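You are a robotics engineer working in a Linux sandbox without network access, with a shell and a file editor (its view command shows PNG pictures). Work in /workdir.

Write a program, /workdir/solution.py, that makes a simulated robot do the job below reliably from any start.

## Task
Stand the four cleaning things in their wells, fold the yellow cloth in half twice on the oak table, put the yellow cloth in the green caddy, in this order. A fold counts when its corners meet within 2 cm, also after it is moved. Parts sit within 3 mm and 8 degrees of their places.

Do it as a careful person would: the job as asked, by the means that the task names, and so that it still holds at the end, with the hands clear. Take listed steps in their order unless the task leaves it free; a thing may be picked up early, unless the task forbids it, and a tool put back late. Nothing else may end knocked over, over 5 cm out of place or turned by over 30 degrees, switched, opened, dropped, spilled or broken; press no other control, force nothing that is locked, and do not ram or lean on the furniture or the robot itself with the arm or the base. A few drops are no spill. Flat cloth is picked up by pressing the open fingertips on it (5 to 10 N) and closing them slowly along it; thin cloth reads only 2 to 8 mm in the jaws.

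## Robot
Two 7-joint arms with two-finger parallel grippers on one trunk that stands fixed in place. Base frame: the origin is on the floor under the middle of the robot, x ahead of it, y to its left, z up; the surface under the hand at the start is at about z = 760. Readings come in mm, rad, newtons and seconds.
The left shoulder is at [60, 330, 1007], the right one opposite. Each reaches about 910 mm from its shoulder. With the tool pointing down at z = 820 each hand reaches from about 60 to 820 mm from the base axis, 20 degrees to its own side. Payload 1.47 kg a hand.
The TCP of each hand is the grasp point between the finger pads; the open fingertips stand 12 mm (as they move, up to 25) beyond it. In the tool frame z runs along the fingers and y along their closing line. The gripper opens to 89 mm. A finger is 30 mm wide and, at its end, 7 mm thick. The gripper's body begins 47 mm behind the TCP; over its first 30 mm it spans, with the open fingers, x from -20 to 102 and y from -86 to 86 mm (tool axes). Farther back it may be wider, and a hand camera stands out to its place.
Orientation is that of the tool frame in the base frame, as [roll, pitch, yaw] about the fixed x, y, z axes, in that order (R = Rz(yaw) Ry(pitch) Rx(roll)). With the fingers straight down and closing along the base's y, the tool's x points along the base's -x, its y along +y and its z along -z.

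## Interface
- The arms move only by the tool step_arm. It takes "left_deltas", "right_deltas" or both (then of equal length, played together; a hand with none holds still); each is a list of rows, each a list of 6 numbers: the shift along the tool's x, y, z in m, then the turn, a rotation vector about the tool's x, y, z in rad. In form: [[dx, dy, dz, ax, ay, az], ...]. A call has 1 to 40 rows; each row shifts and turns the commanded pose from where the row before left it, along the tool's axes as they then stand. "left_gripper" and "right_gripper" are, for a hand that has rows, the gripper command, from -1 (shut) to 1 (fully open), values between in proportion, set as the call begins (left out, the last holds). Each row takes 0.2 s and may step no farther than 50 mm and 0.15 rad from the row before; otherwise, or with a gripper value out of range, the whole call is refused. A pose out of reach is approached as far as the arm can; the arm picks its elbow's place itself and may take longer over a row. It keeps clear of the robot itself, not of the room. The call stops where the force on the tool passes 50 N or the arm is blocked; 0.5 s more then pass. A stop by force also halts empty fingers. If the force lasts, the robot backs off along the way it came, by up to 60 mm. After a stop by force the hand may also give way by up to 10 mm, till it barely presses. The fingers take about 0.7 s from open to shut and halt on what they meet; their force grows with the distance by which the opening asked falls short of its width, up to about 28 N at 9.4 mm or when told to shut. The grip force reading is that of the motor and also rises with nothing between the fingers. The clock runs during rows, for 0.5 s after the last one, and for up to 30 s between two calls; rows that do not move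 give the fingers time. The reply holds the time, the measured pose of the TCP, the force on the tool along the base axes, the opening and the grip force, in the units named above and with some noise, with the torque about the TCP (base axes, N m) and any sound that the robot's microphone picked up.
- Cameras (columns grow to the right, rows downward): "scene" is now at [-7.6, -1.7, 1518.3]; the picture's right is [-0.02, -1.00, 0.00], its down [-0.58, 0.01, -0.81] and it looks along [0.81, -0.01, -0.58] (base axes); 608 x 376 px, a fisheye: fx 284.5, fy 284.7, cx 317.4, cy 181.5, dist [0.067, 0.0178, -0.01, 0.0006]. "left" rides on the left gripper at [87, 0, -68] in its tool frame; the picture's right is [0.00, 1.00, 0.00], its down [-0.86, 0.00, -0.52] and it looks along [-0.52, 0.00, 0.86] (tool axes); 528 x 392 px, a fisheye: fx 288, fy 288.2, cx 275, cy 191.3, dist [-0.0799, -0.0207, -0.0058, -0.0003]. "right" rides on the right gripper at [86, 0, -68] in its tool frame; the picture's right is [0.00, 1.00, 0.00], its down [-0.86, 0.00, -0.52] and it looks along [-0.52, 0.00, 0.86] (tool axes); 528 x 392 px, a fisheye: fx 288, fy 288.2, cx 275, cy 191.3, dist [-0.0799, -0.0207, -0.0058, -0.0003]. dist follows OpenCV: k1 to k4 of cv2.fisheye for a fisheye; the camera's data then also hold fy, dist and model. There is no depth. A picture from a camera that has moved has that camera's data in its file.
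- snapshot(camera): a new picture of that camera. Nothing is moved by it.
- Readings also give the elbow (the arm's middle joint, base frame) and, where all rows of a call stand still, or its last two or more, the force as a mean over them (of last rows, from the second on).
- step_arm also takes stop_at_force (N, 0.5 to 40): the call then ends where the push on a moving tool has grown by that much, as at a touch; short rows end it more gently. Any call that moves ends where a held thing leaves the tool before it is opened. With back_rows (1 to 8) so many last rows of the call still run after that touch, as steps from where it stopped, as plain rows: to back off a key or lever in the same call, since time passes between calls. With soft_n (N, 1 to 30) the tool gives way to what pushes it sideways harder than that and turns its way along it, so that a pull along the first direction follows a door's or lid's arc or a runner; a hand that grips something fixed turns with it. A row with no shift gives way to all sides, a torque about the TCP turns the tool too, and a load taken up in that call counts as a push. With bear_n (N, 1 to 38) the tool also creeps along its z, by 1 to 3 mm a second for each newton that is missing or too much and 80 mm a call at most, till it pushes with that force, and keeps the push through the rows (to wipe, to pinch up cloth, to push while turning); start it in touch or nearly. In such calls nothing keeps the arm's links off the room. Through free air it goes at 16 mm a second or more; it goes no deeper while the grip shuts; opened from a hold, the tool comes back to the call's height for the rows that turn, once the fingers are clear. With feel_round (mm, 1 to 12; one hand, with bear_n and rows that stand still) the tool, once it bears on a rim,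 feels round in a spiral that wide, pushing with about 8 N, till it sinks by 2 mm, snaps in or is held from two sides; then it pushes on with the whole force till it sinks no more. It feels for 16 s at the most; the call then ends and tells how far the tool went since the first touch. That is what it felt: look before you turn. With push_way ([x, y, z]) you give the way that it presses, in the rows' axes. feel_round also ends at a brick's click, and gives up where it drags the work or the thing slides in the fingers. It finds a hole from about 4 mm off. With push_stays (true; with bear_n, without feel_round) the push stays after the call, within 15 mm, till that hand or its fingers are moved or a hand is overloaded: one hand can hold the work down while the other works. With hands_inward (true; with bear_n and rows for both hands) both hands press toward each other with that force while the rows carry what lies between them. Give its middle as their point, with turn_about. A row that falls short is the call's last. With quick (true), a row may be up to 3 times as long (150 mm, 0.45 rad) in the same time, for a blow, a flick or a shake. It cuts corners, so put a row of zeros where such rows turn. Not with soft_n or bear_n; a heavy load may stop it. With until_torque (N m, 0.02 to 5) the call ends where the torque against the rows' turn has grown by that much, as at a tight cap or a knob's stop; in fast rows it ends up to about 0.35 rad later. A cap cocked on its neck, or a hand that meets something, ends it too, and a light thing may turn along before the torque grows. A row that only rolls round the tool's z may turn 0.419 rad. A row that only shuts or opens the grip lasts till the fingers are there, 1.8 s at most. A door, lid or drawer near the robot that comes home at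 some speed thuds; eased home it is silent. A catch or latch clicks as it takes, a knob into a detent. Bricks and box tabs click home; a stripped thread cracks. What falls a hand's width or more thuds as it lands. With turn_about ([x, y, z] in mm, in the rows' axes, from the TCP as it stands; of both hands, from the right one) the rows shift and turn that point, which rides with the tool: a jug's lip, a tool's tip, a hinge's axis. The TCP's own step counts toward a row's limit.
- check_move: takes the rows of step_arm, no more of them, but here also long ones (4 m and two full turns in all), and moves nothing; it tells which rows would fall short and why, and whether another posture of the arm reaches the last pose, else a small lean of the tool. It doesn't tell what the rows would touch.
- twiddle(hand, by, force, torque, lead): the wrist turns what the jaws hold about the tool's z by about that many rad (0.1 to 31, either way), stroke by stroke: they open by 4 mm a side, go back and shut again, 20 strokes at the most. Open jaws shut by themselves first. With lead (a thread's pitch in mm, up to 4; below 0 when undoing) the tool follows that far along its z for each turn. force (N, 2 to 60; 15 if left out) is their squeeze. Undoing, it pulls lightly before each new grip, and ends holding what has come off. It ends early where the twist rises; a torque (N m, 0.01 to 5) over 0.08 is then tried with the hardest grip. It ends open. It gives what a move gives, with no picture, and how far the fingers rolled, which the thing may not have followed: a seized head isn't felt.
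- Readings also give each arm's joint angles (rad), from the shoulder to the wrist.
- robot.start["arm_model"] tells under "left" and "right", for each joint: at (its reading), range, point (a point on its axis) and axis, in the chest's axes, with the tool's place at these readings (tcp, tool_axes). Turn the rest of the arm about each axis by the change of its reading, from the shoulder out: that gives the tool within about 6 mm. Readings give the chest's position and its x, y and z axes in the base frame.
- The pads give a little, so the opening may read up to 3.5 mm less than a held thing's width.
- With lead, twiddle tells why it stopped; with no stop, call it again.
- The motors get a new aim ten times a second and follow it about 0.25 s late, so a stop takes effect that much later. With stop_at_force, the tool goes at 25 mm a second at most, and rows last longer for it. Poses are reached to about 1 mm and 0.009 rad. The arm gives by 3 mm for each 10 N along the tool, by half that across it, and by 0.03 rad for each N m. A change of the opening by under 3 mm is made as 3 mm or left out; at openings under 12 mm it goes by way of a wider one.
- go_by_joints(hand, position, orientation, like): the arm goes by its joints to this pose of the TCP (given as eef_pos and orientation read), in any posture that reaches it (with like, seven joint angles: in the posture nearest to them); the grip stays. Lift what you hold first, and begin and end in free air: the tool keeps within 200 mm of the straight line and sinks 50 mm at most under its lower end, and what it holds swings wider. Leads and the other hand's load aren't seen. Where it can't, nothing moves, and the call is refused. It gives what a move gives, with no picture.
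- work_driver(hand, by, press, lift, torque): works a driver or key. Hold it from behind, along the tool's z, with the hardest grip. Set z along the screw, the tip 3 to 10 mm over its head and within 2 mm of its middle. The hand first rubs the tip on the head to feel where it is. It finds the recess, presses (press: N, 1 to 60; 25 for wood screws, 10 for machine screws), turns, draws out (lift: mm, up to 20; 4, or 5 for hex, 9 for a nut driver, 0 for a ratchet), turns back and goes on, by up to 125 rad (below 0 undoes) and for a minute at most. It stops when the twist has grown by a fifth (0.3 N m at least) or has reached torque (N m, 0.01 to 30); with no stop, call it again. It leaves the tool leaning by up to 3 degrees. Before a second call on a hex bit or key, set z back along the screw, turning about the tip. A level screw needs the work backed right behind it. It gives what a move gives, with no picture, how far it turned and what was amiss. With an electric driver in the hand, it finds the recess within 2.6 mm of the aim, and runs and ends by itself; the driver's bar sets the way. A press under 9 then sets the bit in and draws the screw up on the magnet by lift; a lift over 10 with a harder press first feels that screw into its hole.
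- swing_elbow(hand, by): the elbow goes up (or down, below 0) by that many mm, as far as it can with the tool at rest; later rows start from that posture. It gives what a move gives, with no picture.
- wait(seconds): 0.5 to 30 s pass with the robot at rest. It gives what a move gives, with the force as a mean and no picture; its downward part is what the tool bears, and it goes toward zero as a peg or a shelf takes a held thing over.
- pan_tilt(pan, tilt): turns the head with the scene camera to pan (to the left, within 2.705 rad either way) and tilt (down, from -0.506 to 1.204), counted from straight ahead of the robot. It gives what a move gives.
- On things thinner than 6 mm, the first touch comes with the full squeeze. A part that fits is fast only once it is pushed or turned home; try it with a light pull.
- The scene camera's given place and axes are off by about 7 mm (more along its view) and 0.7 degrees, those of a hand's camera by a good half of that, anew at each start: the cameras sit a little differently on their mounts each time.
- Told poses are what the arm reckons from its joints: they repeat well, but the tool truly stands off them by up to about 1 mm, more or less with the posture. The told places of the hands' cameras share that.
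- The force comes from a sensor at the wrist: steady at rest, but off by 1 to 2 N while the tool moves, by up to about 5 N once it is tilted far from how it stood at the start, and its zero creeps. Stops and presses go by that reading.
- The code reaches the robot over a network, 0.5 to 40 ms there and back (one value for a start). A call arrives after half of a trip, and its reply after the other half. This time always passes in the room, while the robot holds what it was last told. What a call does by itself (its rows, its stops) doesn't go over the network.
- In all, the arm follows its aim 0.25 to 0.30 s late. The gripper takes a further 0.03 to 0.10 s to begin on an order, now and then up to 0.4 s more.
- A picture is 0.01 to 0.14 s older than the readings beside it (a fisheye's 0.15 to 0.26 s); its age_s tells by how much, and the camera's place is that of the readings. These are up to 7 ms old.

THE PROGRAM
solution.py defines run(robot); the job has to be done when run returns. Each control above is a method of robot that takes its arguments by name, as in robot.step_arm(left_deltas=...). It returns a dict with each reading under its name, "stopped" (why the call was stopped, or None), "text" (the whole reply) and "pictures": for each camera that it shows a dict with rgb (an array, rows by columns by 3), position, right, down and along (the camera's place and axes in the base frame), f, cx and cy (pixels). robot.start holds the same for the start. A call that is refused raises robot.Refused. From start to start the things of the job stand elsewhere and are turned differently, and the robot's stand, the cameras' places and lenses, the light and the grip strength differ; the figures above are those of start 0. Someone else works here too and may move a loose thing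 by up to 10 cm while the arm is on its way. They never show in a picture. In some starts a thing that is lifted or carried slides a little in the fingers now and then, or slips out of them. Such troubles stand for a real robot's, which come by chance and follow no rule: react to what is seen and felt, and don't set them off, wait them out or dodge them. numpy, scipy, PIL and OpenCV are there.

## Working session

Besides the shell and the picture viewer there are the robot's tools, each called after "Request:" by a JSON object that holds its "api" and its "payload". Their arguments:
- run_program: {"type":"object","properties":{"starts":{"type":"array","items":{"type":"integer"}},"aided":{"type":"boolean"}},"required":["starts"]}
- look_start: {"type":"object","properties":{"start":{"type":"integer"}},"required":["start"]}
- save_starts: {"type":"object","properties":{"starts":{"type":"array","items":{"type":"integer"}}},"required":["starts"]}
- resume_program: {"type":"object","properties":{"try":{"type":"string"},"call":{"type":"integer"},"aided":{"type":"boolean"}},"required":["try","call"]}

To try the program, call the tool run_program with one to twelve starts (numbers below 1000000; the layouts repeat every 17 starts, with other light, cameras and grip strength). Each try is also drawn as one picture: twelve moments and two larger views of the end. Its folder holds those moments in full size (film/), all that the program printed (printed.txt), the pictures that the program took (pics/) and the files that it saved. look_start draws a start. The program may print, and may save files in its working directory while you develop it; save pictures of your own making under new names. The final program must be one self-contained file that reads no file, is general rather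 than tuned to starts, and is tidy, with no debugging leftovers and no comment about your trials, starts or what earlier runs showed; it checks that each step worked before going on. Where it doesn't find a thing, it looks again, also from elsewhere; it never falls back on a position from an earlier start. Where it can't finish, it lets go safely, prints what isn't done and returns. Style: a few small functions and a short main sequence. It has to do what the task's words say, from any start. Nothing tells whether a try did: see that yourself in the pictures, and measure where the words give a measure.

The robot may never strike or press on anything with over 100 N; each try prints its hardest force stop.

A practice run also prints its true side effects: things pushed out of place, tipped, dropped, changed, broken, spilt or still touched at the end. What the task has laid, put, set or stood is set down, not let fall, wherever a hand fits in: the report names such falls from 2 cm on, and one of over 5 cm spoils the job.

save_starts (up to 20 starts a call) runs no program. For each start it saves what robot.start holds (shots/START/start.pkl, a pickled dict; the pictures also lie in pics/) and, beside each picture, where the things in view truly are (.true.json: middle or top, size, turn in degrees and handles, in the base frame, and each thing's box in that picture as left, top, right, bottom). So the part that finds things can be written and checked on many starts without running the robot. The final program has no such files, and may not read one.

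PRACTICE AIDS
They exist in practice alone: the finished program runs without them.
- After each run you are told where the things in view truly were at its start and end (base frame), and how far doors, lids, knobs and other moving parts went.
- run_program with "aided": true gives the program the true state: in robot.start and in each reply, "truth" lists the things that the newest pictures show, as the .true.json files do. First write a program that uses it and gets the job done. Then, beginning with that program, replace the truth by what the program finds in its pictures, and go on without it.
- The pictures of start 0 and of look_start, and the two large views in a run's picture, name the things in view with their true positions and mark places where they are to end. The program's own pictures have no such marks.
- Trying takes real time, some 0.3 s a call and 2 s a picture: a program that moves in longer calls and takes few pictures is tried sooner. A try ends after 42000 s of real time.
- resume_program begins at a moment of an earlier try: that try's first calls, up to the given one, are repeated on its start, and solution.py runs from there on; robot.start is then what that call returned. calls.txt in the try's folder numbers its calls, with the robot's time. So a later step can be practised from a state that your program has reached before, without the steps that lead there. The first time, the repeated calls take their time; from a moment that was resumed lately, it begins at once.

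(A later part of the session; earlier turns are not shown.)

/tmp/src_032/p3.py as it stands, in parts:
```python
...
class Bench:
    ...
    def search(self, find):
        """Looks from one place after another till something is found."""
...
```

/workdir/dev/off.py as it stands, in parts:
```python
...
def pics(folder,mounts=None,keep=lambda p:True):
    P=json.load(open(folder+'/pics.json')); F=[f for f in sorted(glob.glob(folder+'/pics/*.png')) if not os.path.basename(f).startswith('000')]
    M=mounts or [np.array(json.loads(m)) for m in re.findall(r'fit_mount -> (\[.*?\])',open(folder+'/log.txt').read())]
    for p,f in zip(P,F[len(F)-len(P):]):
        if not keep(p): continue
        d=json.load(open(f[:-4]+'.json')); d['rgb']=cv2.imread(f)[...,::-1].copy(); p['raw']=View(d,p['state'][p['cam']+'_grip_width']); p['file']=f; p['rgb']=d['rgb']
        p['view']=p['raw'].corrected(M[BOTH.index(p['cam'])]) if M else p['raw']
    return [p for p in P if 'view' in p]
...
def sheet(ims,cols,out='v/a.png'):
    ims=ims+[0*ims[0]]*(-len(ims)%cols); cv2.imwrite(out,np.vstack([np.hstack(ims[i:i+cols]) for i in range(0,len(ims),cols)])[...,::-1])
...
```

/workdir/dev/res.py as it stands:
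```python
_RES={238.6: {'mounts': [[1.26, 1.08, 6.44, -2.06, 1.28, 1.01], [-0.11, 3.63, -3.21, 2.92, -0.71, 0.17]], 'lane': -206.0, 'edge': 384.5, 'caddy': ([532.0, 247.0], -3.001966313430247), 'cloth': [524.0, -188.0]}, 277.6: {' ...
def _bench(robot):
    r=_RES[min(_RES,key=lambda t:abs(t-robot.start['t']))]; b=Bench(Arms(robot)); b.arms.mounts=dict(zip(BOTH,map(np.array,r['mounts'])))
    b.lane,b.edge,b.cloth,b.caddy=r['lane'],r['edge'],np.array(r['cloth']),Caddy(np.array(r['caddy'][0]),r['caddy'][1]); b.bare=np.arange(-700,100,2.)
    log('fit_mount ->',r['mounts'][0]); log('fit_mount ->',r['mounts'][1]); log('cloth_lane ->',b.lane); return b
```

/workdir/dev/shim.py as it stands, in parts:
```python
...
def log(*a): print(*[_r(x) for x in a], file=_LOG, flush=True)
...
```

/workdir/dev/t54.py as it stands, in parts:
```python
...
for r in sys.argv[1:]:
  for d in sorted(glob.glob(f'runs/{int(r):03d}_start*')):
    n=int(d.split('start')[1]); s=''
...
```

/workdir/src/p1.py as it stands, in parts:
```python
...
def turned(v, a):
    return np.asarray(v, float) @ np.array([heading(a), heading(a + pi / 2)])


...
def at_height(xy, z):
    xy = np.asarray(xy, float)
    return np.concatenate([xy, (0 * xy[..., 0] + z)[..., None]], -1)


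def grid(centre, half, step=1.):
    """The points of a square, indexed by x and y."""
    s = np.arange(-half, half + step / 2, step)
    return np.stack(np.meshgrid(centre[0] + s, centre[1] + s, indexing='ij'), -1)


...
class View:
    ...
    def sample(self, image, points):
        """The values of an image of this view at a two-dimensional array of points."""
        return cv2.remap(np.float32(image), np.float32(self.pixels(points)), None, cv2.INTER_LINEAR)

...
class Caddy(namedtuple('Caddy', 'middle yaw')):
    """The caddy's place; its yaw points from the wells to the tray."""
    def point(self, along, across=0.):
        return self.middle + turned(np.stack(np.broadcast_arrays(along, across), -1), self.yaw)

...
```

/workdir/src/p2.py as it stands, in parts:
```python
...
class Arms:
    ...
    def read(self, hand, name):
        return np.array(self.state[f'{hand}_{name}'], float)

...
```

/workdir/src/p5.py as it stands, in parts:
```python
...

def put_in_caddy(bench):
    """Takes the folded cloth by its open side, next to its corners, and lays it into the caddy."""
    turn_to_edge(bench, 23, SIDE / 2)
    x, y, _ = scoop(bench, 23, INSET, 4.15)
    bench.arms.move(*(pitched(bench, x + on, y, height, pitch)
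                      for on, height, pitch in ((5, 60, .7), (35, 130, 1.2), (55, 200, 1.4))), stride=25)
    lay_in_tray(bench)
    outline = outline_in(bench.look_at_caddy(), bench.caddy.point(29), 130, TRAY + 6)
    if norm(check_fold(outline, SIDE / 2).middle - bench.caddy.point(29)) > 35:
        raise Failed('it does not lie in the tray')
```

View /workdir/runs/060_start141/film.png

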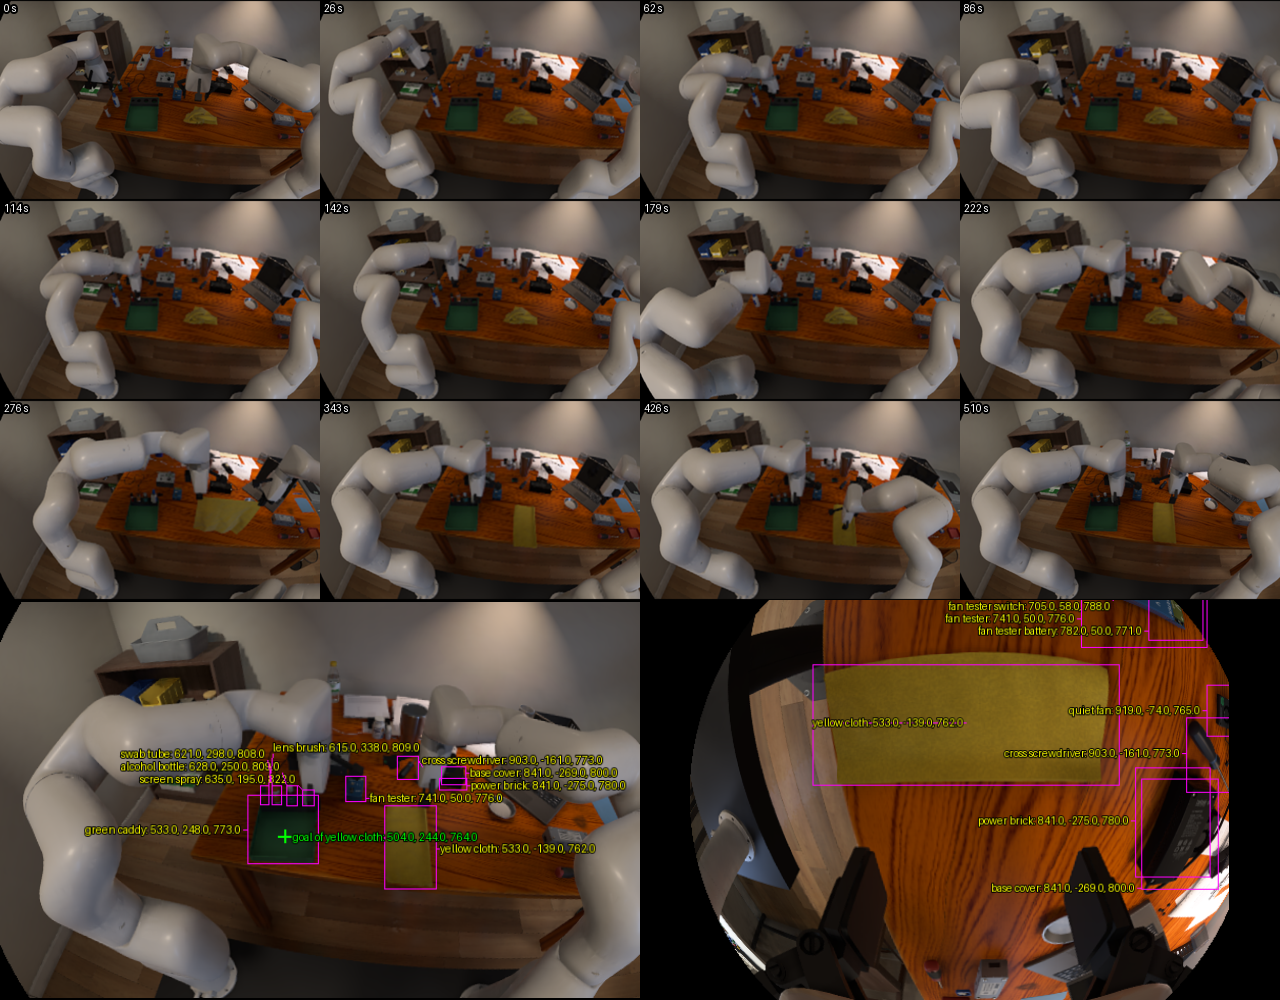

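```bash
cd /workdir && cat > dev/wid.py <<'E'
import glob,re,sys
rows=[]
for f in sorted(glob.glob('runs/0[4-9]*_start*/log.txt')):
    run=int(f.split('/')[1][:3])
    if run<int(sys.argv[1]): continue
    L=open(f).read().splitlines()
    stage=0; s={1:[],2:[]}; cp=[]; mp=[]; F=None
    for l in L:
        if l.startswith('fold_once'): stage=1
        if l.startswith('fold_again'): stage=2
        m=re.match(r'\s+shut ([\d.]+) ([\d.]+)',l)
        if m and stage: s[stage].append(float(m[1])); F=float(m[2])
        m=re.search(r'^pinch -> True.* w ([\d.]+) ([\d.]+)',l)
        if m:
            (mp if 'spread' in ' '.join(x[:6] for x in L[:L.index(l)]) else cp).append((float(m[1]),float(m[2])))
    if F: rows.append((F,f.split('/')[1],cp[-1:] ,mp,s[1],s[2]))
for r in sorted(rows): print(*r)
E
python dev/wid.py 50 | cut -c1-140
```

```text
22.4 050_start73 [(2.4, 2.7)] [(3.6, 3.9)] [2.7] [4.5]
22.7 050_start69 [(2.5, 2.5)] [(3.6, 3.6)] [2.9] [4.4]
22.8 051_start95 [(2.3, 2.3)] [(4.0, 4.0), (3.6, 4.0)] [2.7] [4.4]
23.4 059_start43 [(2.5, 2.5)] [(3.6, 3.6)] [2.9] [4.4]
23.8 057_start133 [(2.4, 2.4)] [(4.0, 4.0)] [2.9] [4.5]
24.4 055_start109 [(2.6, 2.6)] [(3.5, 3.5)] [2.9] [4.5]
24.8 057_start112 [(2.8, 2.4)] [(3.6, 4.4)] [2.8] [4.8]
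25.6 057_start107 [(2.4, 2.4)] [(4.4, 4.1)] [2.7] [4.4]
26.2 057_start115 [(2.9, 2.4)] [(3.6, 4.1)] [2.9] [4.3]
26.6 055_start118 [(2.8, 2.8)] [(3.6, 3.2)] [2.8] [4.4]
26.8 059_start5 [(2.8, 2.8)] [(3.7, 3.7)] [2.8] [4.3]
27.0 057_start114 [(2.4, 2.4)] [(3.5, 3.5)] [2.9] [4.4]
27.4 051_start97 [(2.3, 2.9)] [(3.6, 3.2), (3.6, 4.0), (4.4, 3.2), (3.6, 3.6), (3.6, 4.4)] [2.9] [4.4]
27.4 059_start9 [(2.5, 2.5)] [(3.6, 3.1)] [2.8] [4.5]
27.5 051_start86 [(2.9, 2.9)] [(4.4, 3.2), (4.0, 4.0)] [2.9] [4.4]
27.5 051_start98 [(2.7, 2.4)] [(3.6, 3.2), (4.1, 4.1)] [2.7] [4.4]
27.5 051_start99 [(2.4, 2.4)] [(4.0, 3.3), (3.5, 4.0), (4.0, 3.3), (3.5, 4.0)] [2.4, 2.9] [4.4]
27.5 057_start111 [(2.4, 2.4)] [(4.0, 4.0)] [2.9] [4.3]
27.5 059_start21 [(2.3, 2.3)] [(3.6, 3.1)] [2.7] [4.4]
27.5 059_start26 [(1.9, 2.5)] [(3.7, 3.7)] [2.8] [4.3]
27.6 050_start78 [(2.4, 2.4)] [(4.1, 3.2)] [2.8] [4.3]
27.6 051_start91 [(2.4, 2.4)] [(3.5, 3.5), (4.1, 4.1)] [2.7] [4.3]
27.6 057_start94 [(1.6, 2.9)] [(4.0, 3.2)] [2.9] [4.5]
27.6 060_start145 [(2.5, 2.8)] [(3.9, 3.1)] [2.8] [4.5]
27.7 050_start76 [(2.5, 2.5)] [(4.0, 3.6)] [2.5, 2.5, 2.9] [4.3]
27.7 051_start89 [(3.7, 2.7)] [(3.1, 4.1)] [2.7] [4.4]
27.7 055_start110 [(2.4, 2.4)] [(3.6, 3.3)] [2.4, 9.9] [4.5]
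27.8 051_start92 [(2.2, 2.2)] [(4.4, 3.7), (3.7, 4.1)] [3.0] [4.4]
27.8 051_start93 [(2.4, 2.9)] [(4.5, 4.5), (4.0, 4.0)] [2.9] [4.5]
27.8 051_start96 [(2.3, 2.3)] [(4.0, 3.2)] [2.9] [4.4]
27.8 055_start103 [(2.5, 2.5)] [(4.5, 3.1)] [2.8] [4.5]
27.8 055_start113 [(3.1, 2.7)] [(3.5, 2.3)] [2.7] [4.3]
27.8 059_start4 [(2.9, 2.5)] [(4.4, 4.0)] [2.9] [4.4]
27.9 050_start81 [(2.5, 2.8)] [(4.0, 2.8)] [2.8] [4.0, 4.3]
27.9 055_start116 [(2.3, 2.7)] [(4.0, 3.1)] [2.7] [4.4]
27.9 057_start116 [(2.3, 2.7)] [(3.6, 3.1)] [2.7] [4.4]
27.9 057_start121 [(2.9, 2.9)] [(3.6, 4.0)] [2.9] [4.0, 4.4]
27.9 059_start22 [(2.4, 2.4)] [(3.6, 3.2)] [2.8] [4.4]
27.9 059_start39 [(2.9, 2.3)] [(4.4, 3.1)] [2.9] [4.4]
27.9 060_start143 [(2.4, 2.4)] [(4.0, 3.2)] [2.9] [4.5]
28.0 050_start70 [(2.4, 2.4)] [(4.1, 4.1)] [2.7] [4.4]
28.0 050_start72 [(2.3, 2.3)] [(4.3, 3.3)] [2.6] [4.3]
28.0 057_start132 [(2.3, 2.3)] [(3.6, 3.6)] [2.3, 2.9] [4.0, 4.4]
28.0 060_start149 [(2.2, 2.2)] [(3.7, 4.1)] [3.0] [4.4]
28.0 060_start150 [(2.5, 2.5)] [(3.5, 4.0)] [2.8] [4.0, 4.5]
28.1 050_start77 [(1.8, 2.8)] [(3.8, 3.1)] [2.8] [4.5]
28.1 055_start104 [(2.8, 2.8)] [(3.6, 3.2)] [2.8] [4.0, 4.4]
28.1 060_start136 [(2.4, 2.4)] [(4.3, 3.6)] [2.9] [4.3]
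28.3 051_start87 [(2.4, 2.4)] [(3.6, 3.2), (4.0, 3.2)] [2.8] [4.4]
28.4 050_start82 [(2.3, 2.3)] [(4.4, 4.0)] [2.7] [4.0, 4.4]
28.4 060_start138 [(2.4, 2.4)] [(3.5, 4.1)] [2.7] [4.3]
28.4 060_start140 [(2.4, 2.4)] [(3.6, 4.0)] [2.8] [4.4]
28.4 060_start148 [(2.5, 2.5)] [(3.6, 4.0)] [2.9] [4.0, 4.3]
28.6 060_start141 [(2.4, 2.4)] [(3.6, 3.2)] [2.4, 2.4, 2.4, 2.4] []
```

```bash
cd /workdir && cat dev/shim.py; cat dev/raw.py; cat dev/mkres.py; cat mkr.sh; ls dev runs | tr '\n' ' ' | cut -c1-2500
```

```text
# ======== development shim
import time, traceback, json, pickle, warnings
warnings.simplefilter('ignore')
_LOG = open('log.txt', 'w'); _T = {}; _S = {'calls': 0, 'pics': [], 't0': time.time(), 'stack': []}
def _r(x):
    if isinstance(x, (np.ndarray, float, np.floating)): return np.round(x, 2 if np.max(np.abs(x), initial=0) < 10 else 1).tolist()
    if isinstance(x, Item): return x.name
    if isinstance(x, (tuple, list)): return [_r(y) for y in x]
    if isinstance(x, dict): return {_r(k): _r(v) for k, v in x.items()}
    return x if isinstance(x, (str, int, bool, type(None))) else '.'
def log(*a): print(*[_r(x) for x in a], file=_LOG, flush=True)
class _Spy:
    def __init__(s, r): s.r = r; s.start = r.start; s.Refused = r.Refused; s.note(r.start)
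    def note(s, rep):
        for x in rep.get('truth') or []: _T[x['name'] + ('T' if 'top' in x else '')] = x
        if 'left_eef_pos' in rep: _S['s'] = rep
    def __getattr__(s, n):
        def f(**k):
            rep = getattr(s.r, n)(**k); s.note(rep); _S['calls'] += 1
            if n == 'snapshot':
                _S['pics'].append(dict(call=_S['calls'], cam=k['camera'], where=[f.name for f in traceback.extract_stack()[:-1] if 'solution' in f.filename and f.name not in ('g', 'run', 'look')],
                    state={a: b for a, b in _S['s'].items() if a.startswith(('left_', 'right_'))}, truth={a: b for a, b in _T.items() if a in _KEEP}))
                json.dump(_S['pics'], open('pics.json', 'w'))
            elif rep.get('stopped') or 'feel_round' in k:
                log('   ! call', _S['calls'], [a for a in k if not a.endswith(('deltas', 'gripper'))], (rep.get("stopped") or "")[:110].replace("the force on the tool changed by as much as was asked; the commanded pose now li","touch"), *_hands([h for h in BOTH if h + '_deltas' in k]), rep['text'][:260] if 'feel_round' in k else '')
            return rep
        return f
_KEEP = [i.name for i in ITEMS] + ['green caddy', 'yellow cloth']
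def _hands(hs=BOTH):
    s = _S['s']; return [f"{h[0]}{np.round(s[h+'_eef_pos'],1).tolist()} F{s[h+'_contact_force']} w{s[h+'_grip_width']}" for h in hs]
def _truth(name, a):
    it = [x for x in a if isinstance(x, Item)]
    if it and it[0].name in _T:
        t = _T[it[0].name]; return ['T', t['centre'], t.get('tilt')]
    if 'caddy' in name and 'green caddy' in _T: return ['T', _T['green caddy']['centre'][:2], round(np.radians(_T['green caddy']['yaw']) % (2 * pi), 3)]
    c = _T.get('yellow cloth')
    if c and name in _CLOTH:
        o = np.array(c['own_corners']); return ['T', o.astype(int).tolist(), 'gaps', [round(float(norm(o[i] - o[j]))) for i, j in ((0, 3), (1, 2), (0, 1), (2, 3))], 'max', round(float(norm(o[:, None] - o, axis=2).max())), c['lies_open']]
    return []
_CLOTH = ()
def _watch(*names):
    for name in names:
        def make(f, name):
            def g(*a, **k):
                try: r = f(*a, **k)
                except Exception as e:
                    log('XX', name, repr(e)[:160], 'line', [t.lineno for t in traceback.extract_tb(e.__traceback__) if t.name != 'g'], *_hands(), *_truth(name, a), 'c', _S['calls']); raise
                log(name, *[x for x in a if isinstance(x, (Item, str))], '->', r, *_truth(name, a), 'c', _S['calls'], 't', _S['s']['t']); return r
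            return g
        if name in globals(): globals()[name] = make(globals()[name], name)
def _main(robot, body):
    try: body(_Spy(robot))
    except Exception: log('EXC', [l.strip() for l in traceback.format_exc().splitlines() if 'line' in l or l[0] != ' '][-4:])
    log('END t', _S['s']['t'], 'wall', round(time.time() - _S['t0']))
_mv=Arms.move
def _move(self,*g,**o):
    try: return _mv(self,*g,**o)
    except Failed as e:
        if 'reach' in str(e):
            log('   SHORT',g[-1],{h:self.pose(h) for h in g[-1]},[self.state[h+'_joint angles'] for h in g[-1]],self.state['text'][:200])
            st=self.step; self.step=lambda rows,**k:log('   CHECK',self.robot.check_move(**{h+'_deltas':rows[h].tolist() for h in rows})['text'][:900])
            self.attempt(g[-1]); self.step=st
        raise
Arms.move=_move
exec(open('/workdir/dev/off.py').read())
# raw.py run regex cols scale starts...
ims=[]; z=float(sys.argv[4])
for d in sorted(glob.glob(f'runs/{int(sys.argv[1]):03d}_start*')):
    if sys.argv[5:] and d.split('start')[1] not in sys.argv[5:]: continue
    for p in later(d):
        if not re.search(sys.argv[2],' '.join(p['where'])+' '+p['cam']): continue
        im=p['rgb']*(150/max(30,np.percentile(p['rgb'][...,0],70))); im=cv2.resize(np.uint8(np.clip(im,0,255)),None,fx=z,fy=z,interpolation=cv2.INTER_AREA)
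        cv2.putText(im,f"{d.split('start')[1]} c{p['call']} {p['cam'][0]}",(3,14),0,.5,(255,255,255)); ims.append(im)
sheet(ims,int(sys.argv[3]))
import sys,re,json,glob
# table of bench states for resumes, keyed by robot time
T={}
for a in sys.argv[1:]:
    d,c=a.split(':'); L=open(f'runs/{d}/log.txt').read()
    t=float([l.split()[1] for l in open(f'runs/{d}/calls.txt') if l.split()[0]==c][0])
    M=[json.loads(m) for m in re.findall(r'fit_mount -> (\[.*?\])',L)]; lane=float(re.search(r'cloth_lane -> (\S+)',L)[1])
    exec(open('dev/off.py').read()); P=pics('runs/'+d); V=[p['view'] for p in P[:8]]
    tr=[p for p in P if p['call']<=int(c)+4][-1]['truth']; cd=tr['green caddy']
    T[t]=dict(mounts=M,lane=lane,edge=float(front_edge(V)),caddy=(cd['centre'][:2],float(np.radians(cd['yaw']))),cloth=tr['yellow cloth']['centre'][:2])
open('dev/res.py','w').write(f'''_RES={T!r}
def _bench(robot):
    r=_RES[min(_RES,key=lambda t:abs(t-robot.start['t']))]; b=Bench(Arms(robot)); b.arms.mounts=dict(zip(BOTH,map(np.array,r['mounts'])))
    b.lane,b.edge,b.cloth,b.caddy=r['lane'],r['edge'],np.array(r['cloth']),Caddy(np.array(r['caddy'][0]),r['caddy'][1]); b.bare=np.arange(-700,100,2.)
    log('fit_mount ->',r['mounts'][0]); log('fit_mount ->',r['mounts'][1]); log('cloth_lane ->',b.lane); return b
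''')
print(T)
#!/bin/bash
# usage: mkr.sh main 'extra code' : build for a resume
cd /workdir; cat src/p?.py dev/shim.py dev/m4.py dev/res.py dev/$1.py > solution.py; echo "$2" >> solution.py
python -c "import ast;ast.parse(open('solution.py').read())" && wc -l solution.py
dev: a34.py a35.py a36.py a37.py a38.py a39.py a40.py a41.py a42.py a43.py a44.py a45.py a46.py b2.py base.py cal.py cam.py e1.py e10.py e11.py e12.py e13.py e14.py e15.py e16.py e17.py e18.py e19.py e2.py e20.py e21.py e22.py e23.py e3.py e4.py e5.py e6.py e7.py e8.py e9.py ed.py folds.py held.pkl ik.py l3.py l4.py l5.py l6.py l7.py m1.py m2.py m3.py m4.py m5.py m6.py m7.py mkres.py mounts.pkl moved.py multi.py off.py offs.py r1.py r2.py r3.py r4.py r5.py r6.py raw.py res.py rr.py shim.py sp.py st.py t1.py t10.py t11.py t12.py t13.py t14.py t15.py t16.py t17.py t18.py t19.py t2.py t20.py t21.py t22.py t23.py t24.py t25.py t26.py t3.py t30.py t31.py t32.py t33.py t34.py t35.py t4.py t40.py t41.py t42.py t43.py t44.py t45.py t46.py t47.py t48.py t49.py t5.py t50.py t51.py t52.py t53.py t54.py t6.py t7.py t8.py t9.py tops.py wid.py wrap.py  runs: 002_start0 003_start0 004_start0 005_start0 005_start1 005_start10 005_start3 005_start4 005_start5 006_start0 006_start12 006_start6 007_start0 007_start12 007_start4 007_start6 008_start10 008_start4 008_start5 008_start6 009_start0 009_start10 009_start12 009_start4 009_start5 009_start6 010_start12 011_start0 011_start10 011_start12 011_start4 011_start5 011_start6 012_start0 012_start10 012_start12 012_start4 012_start5 012_start6 013_start10 014_start10 015_start10 016_start0 016_start10 016_start12 016_start13 016_start4 016_start5 016_start6 016_start8 017_start0 017_start1 017_start10 017_start12 017_start13 017_start15 017_start2 017_start4 017_start5 017_start6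 017_start7 017_start8 018_start0 018_start1 018_start10 018_start13 018_start2 018_start5 018_start7 018_start8 019_start11 019_start13 019_start4 019_start8 020_start0 020_start1 020_start10 020_start13 020_start2 020_start5 020_start7 020_start8 021_start12 021_start13 021_start4 022_start0 022_start11 022_start12 022_start13 022_start4 022_start7 022_start8 023_start0 023_start1 023_start12 023_start8 024_start0 024_start11 024_start2 024_start4 024_start5 024_start7 025_start0 025_start11 025_start2 025_start4 025_start5 026_start18 026_start19 026_start20 026_start21 026_start22 026_start23 026_start26 026_start27 026_start31 026_start32 027_start0 027_start1 027_start11 027_start13 027_start14 027_start15 027_start2 027_start5 028_start0 028_start1 028_start14 028_start2 028_start4 028_start5 028_start7 028_start8 029_start37 029_start40 029_start43 029_start44 029_start46 029_start47 029_start49 029_start50 030_start34 030_start36 030_start3
```

```bash
cd /workdir && cat dev/off.py | head -60; python - <<'E'
exec(open('/workdir/dev/off.py').read())
ims=[]
for d in sorted(glob.glob('runs/060_start*')):
    P=pics(d,keep=lambda p:'put_in_caddy' in p['where'] and ('look_at_caddy' in p['where'] or 'lay_in_tray' in p['where']))
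    P=[p for p in P if 'rgb' in p and p['rgb'] is not None and 'put_in_caddy' in p['where'] and ('look_at_caddy' in p['where'] or 'lay_in_tray' in p['where'])]
    print(d,len(P))
    if not P: continue
    for p in P[-2:]:
        im=p['rgb']*(150/max(30,np.percentile(p['rgb'][...,0],70))); im=cv2.resize(np.uint8(np.clip(im,0,255)),None,fx=.75,fy=.75,interpolation=cv2.INTER_AREA)
        cv2.putText(im,f"{d.split('start')[1]} c{p['call']} {p['cam'][0]}",(3,14),0,.5,(255,255,255)); ims.append(im)
sheet(ims,4)
E
```

```text
import sys,glob,json,re,os; sys.path.insert(0,'/workdir')
exec(''.join(open(f).read() for f in sorted(glob.glob('/workdir/src/p?.py'))))
R=lambda x:None if x is None else np.round(x,1).tolist()
def pics(folder,mounts=None,keep=lambda p:True):
    P=json.load(open(folder+'/pics.json')); F=[f for f in sorted(glob.glob(folder+'/pics/*.png')) if not os.path.basename(f).startswith('000')]
    M=mounts or [np.array(json.loads(m)) for m in re.findall(r'fit_mount -> (\[.*?\])',open(folder+'/log.txt').read())]
    for p,f in zip(P,F[len(F)-len(P):]):
        if not keep(p): continue
        d=json.load(open(f[:-4]+'.json')); d['rgb']=cv2.imread(f)[...,::-1].copy(); p['raw']=View(d,p['state'][p['cam']+'_grip_width']); p['file']=f; p['rgb']=d['rgb']
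        p['view']=p['raw'].corrected(M[BOTH.index(p['cam'])]) if M else p['raw']
    return [p for p in P if 'view' in p]
def crop(p,centre,r=110,z=2,pts=(),gain=1.6,text=''):
    im=cv2.resize(np.uint8(np.clip(p['rgb']*gain,0,255)),None,fx=z,fy=z,interpolation=cv2.INTER_CUBIC)
    for Q in pts:
        for q in p['view'].pixels(Q): cv2.circle(im,tuple((q*z+(z-1)/2+.5).astype(int)),0,(0,255,255),-1)
    u=np.clip(p['view'].pixels(np.array(centre,float)),0,[527,391]); u=(u*z).astype(int); im=cv2.copyMakeBorder(im,r*z,r*z,r*z,r*z,0)[u[1]:u[1]+2*r*z,u[0]:u[0]+2*r*z].copy()
    cv2.putText(im,text,(3,14),0,.5,(255,255,0)); return im
def sheet(ims,cols,out='v/a.png'):
    ims=ims+[0*ims[0]]*(-len(ims)%cols); cv2.imwrite(out,np.vstack([np.hstack(ims[i:i+cols]) for i in range(0,len(ims),cols)])[...,::-1])
def nearest_item(p):
    q=np.array(p['state']['left_eef_pos']); return min(ITEMS,key=lambda i:norm(np.array(p['truth'][i.name]['centre'])[:2]-q[:2]))
def later(d): return [p for p in pics(d) if 'survey' not in p['where']]
runs/060_start136 4
runs/060_start138 3
runs/060_start140 4
runs/060_start141 0
runs/060_start143 3
runs/060_start144 0
runs/060_start145 3
runs/060_start148 3
runs/060_start149 4
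runs/060_start150 3
```

View /workdir/v/a.png

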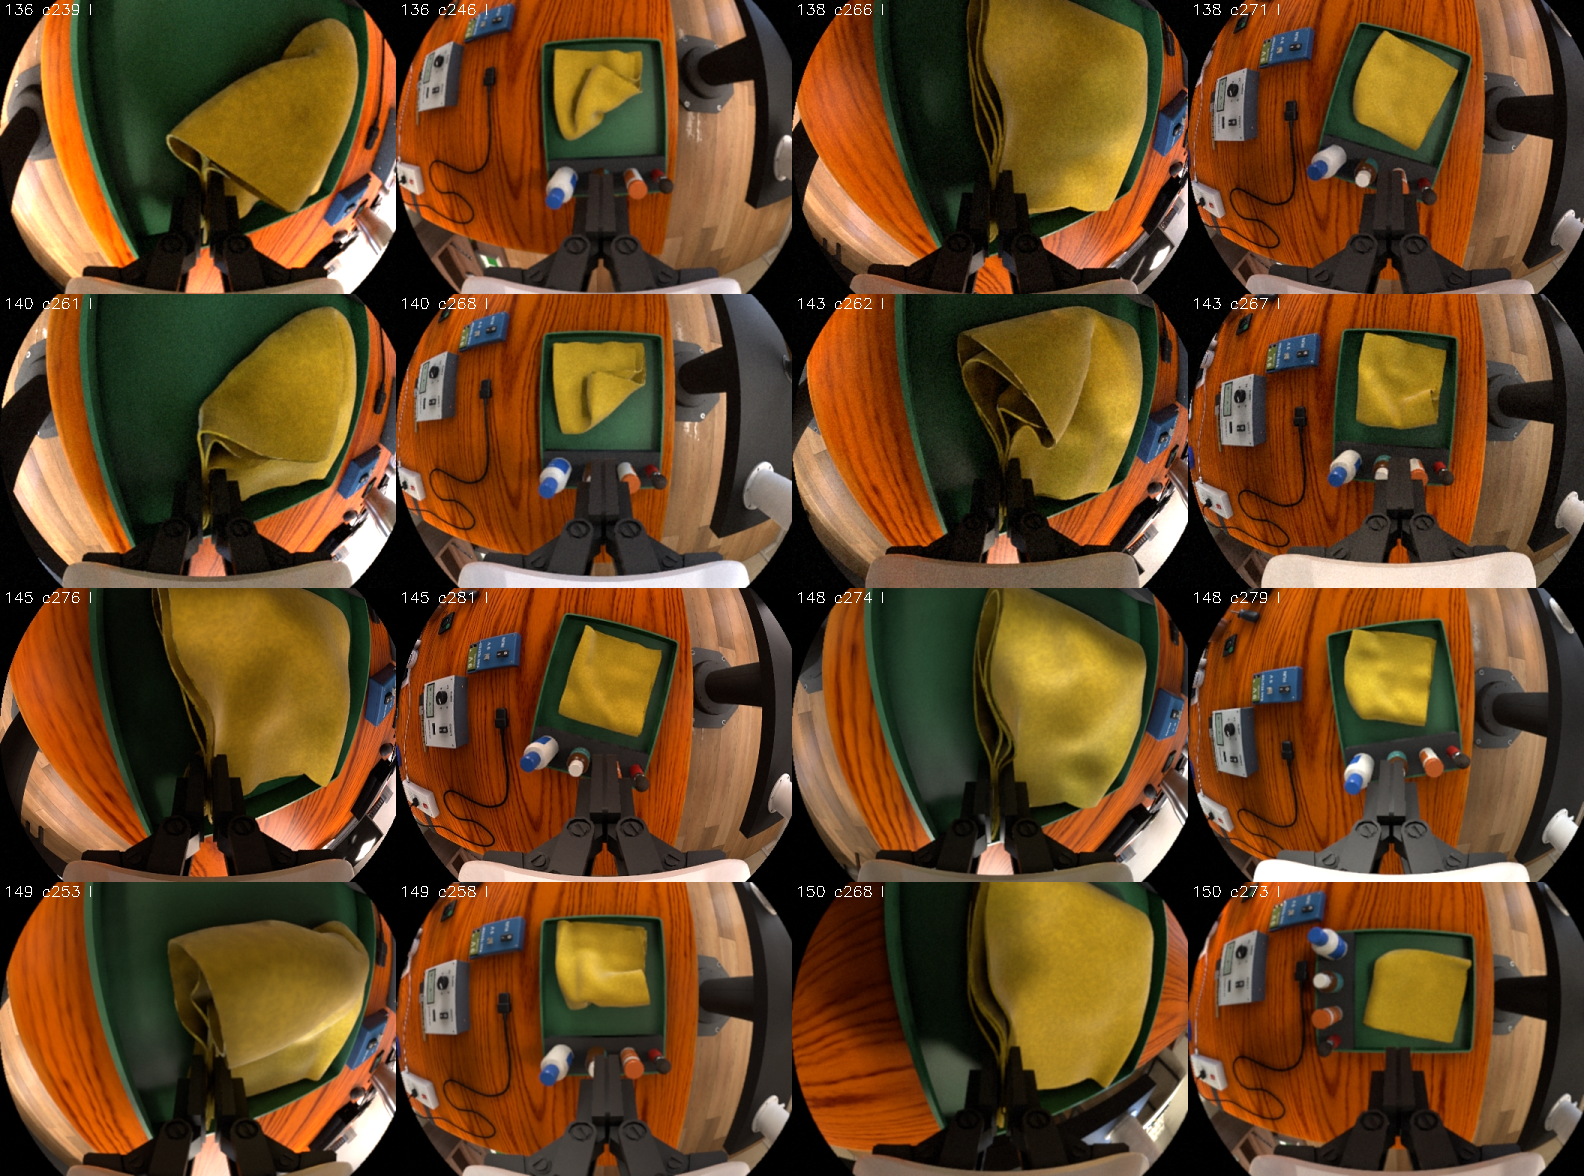

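```bash
cd /workdir; cat > dev/tray.py <<'E'
exec(open('/workdir/dev/off.py').read())
ims=[]
for d in sorted(sum((glob.glob(f'runs/{int(r):03d}_start*') for r in sys.argv[1:]),[])):
    k=lambda p:'put_in_caddy' in p['where'] and ('look_at_caddy' in p['where'] or 'lay_in_tray' in p['where'])
    try: P=pics(d,keep=k)
    except Exception: continue
    if not P: continue
    p=P[-1]; c=p['truth']['green caddy']; y=np.radians(c['yaw']); cd=Caddy(np.array(c['centre'][:2]),y)
    xy=cd.point(29)+turned(grid((0,0),110,1.1),y)
    im=p['view'].sample(p['view'].rgb,at_height(xy,772)); im=np.uint8(np.clip(im*(190/np.percentile(im[...,0],85)),0,255))
    cv2.putText(im,f"{d[5:8]} {d.split('start')[1]} y{c['yaw']:.0f} n{len(P)-2} {p['truth']['yellow cloth']['lies_open']}",(3,14),0,.42,(255,255,255)); ims.append(im)
sheet(ims,7)
E
python dev/tray.py 55 57 59 60
```

```text
(no output)
```

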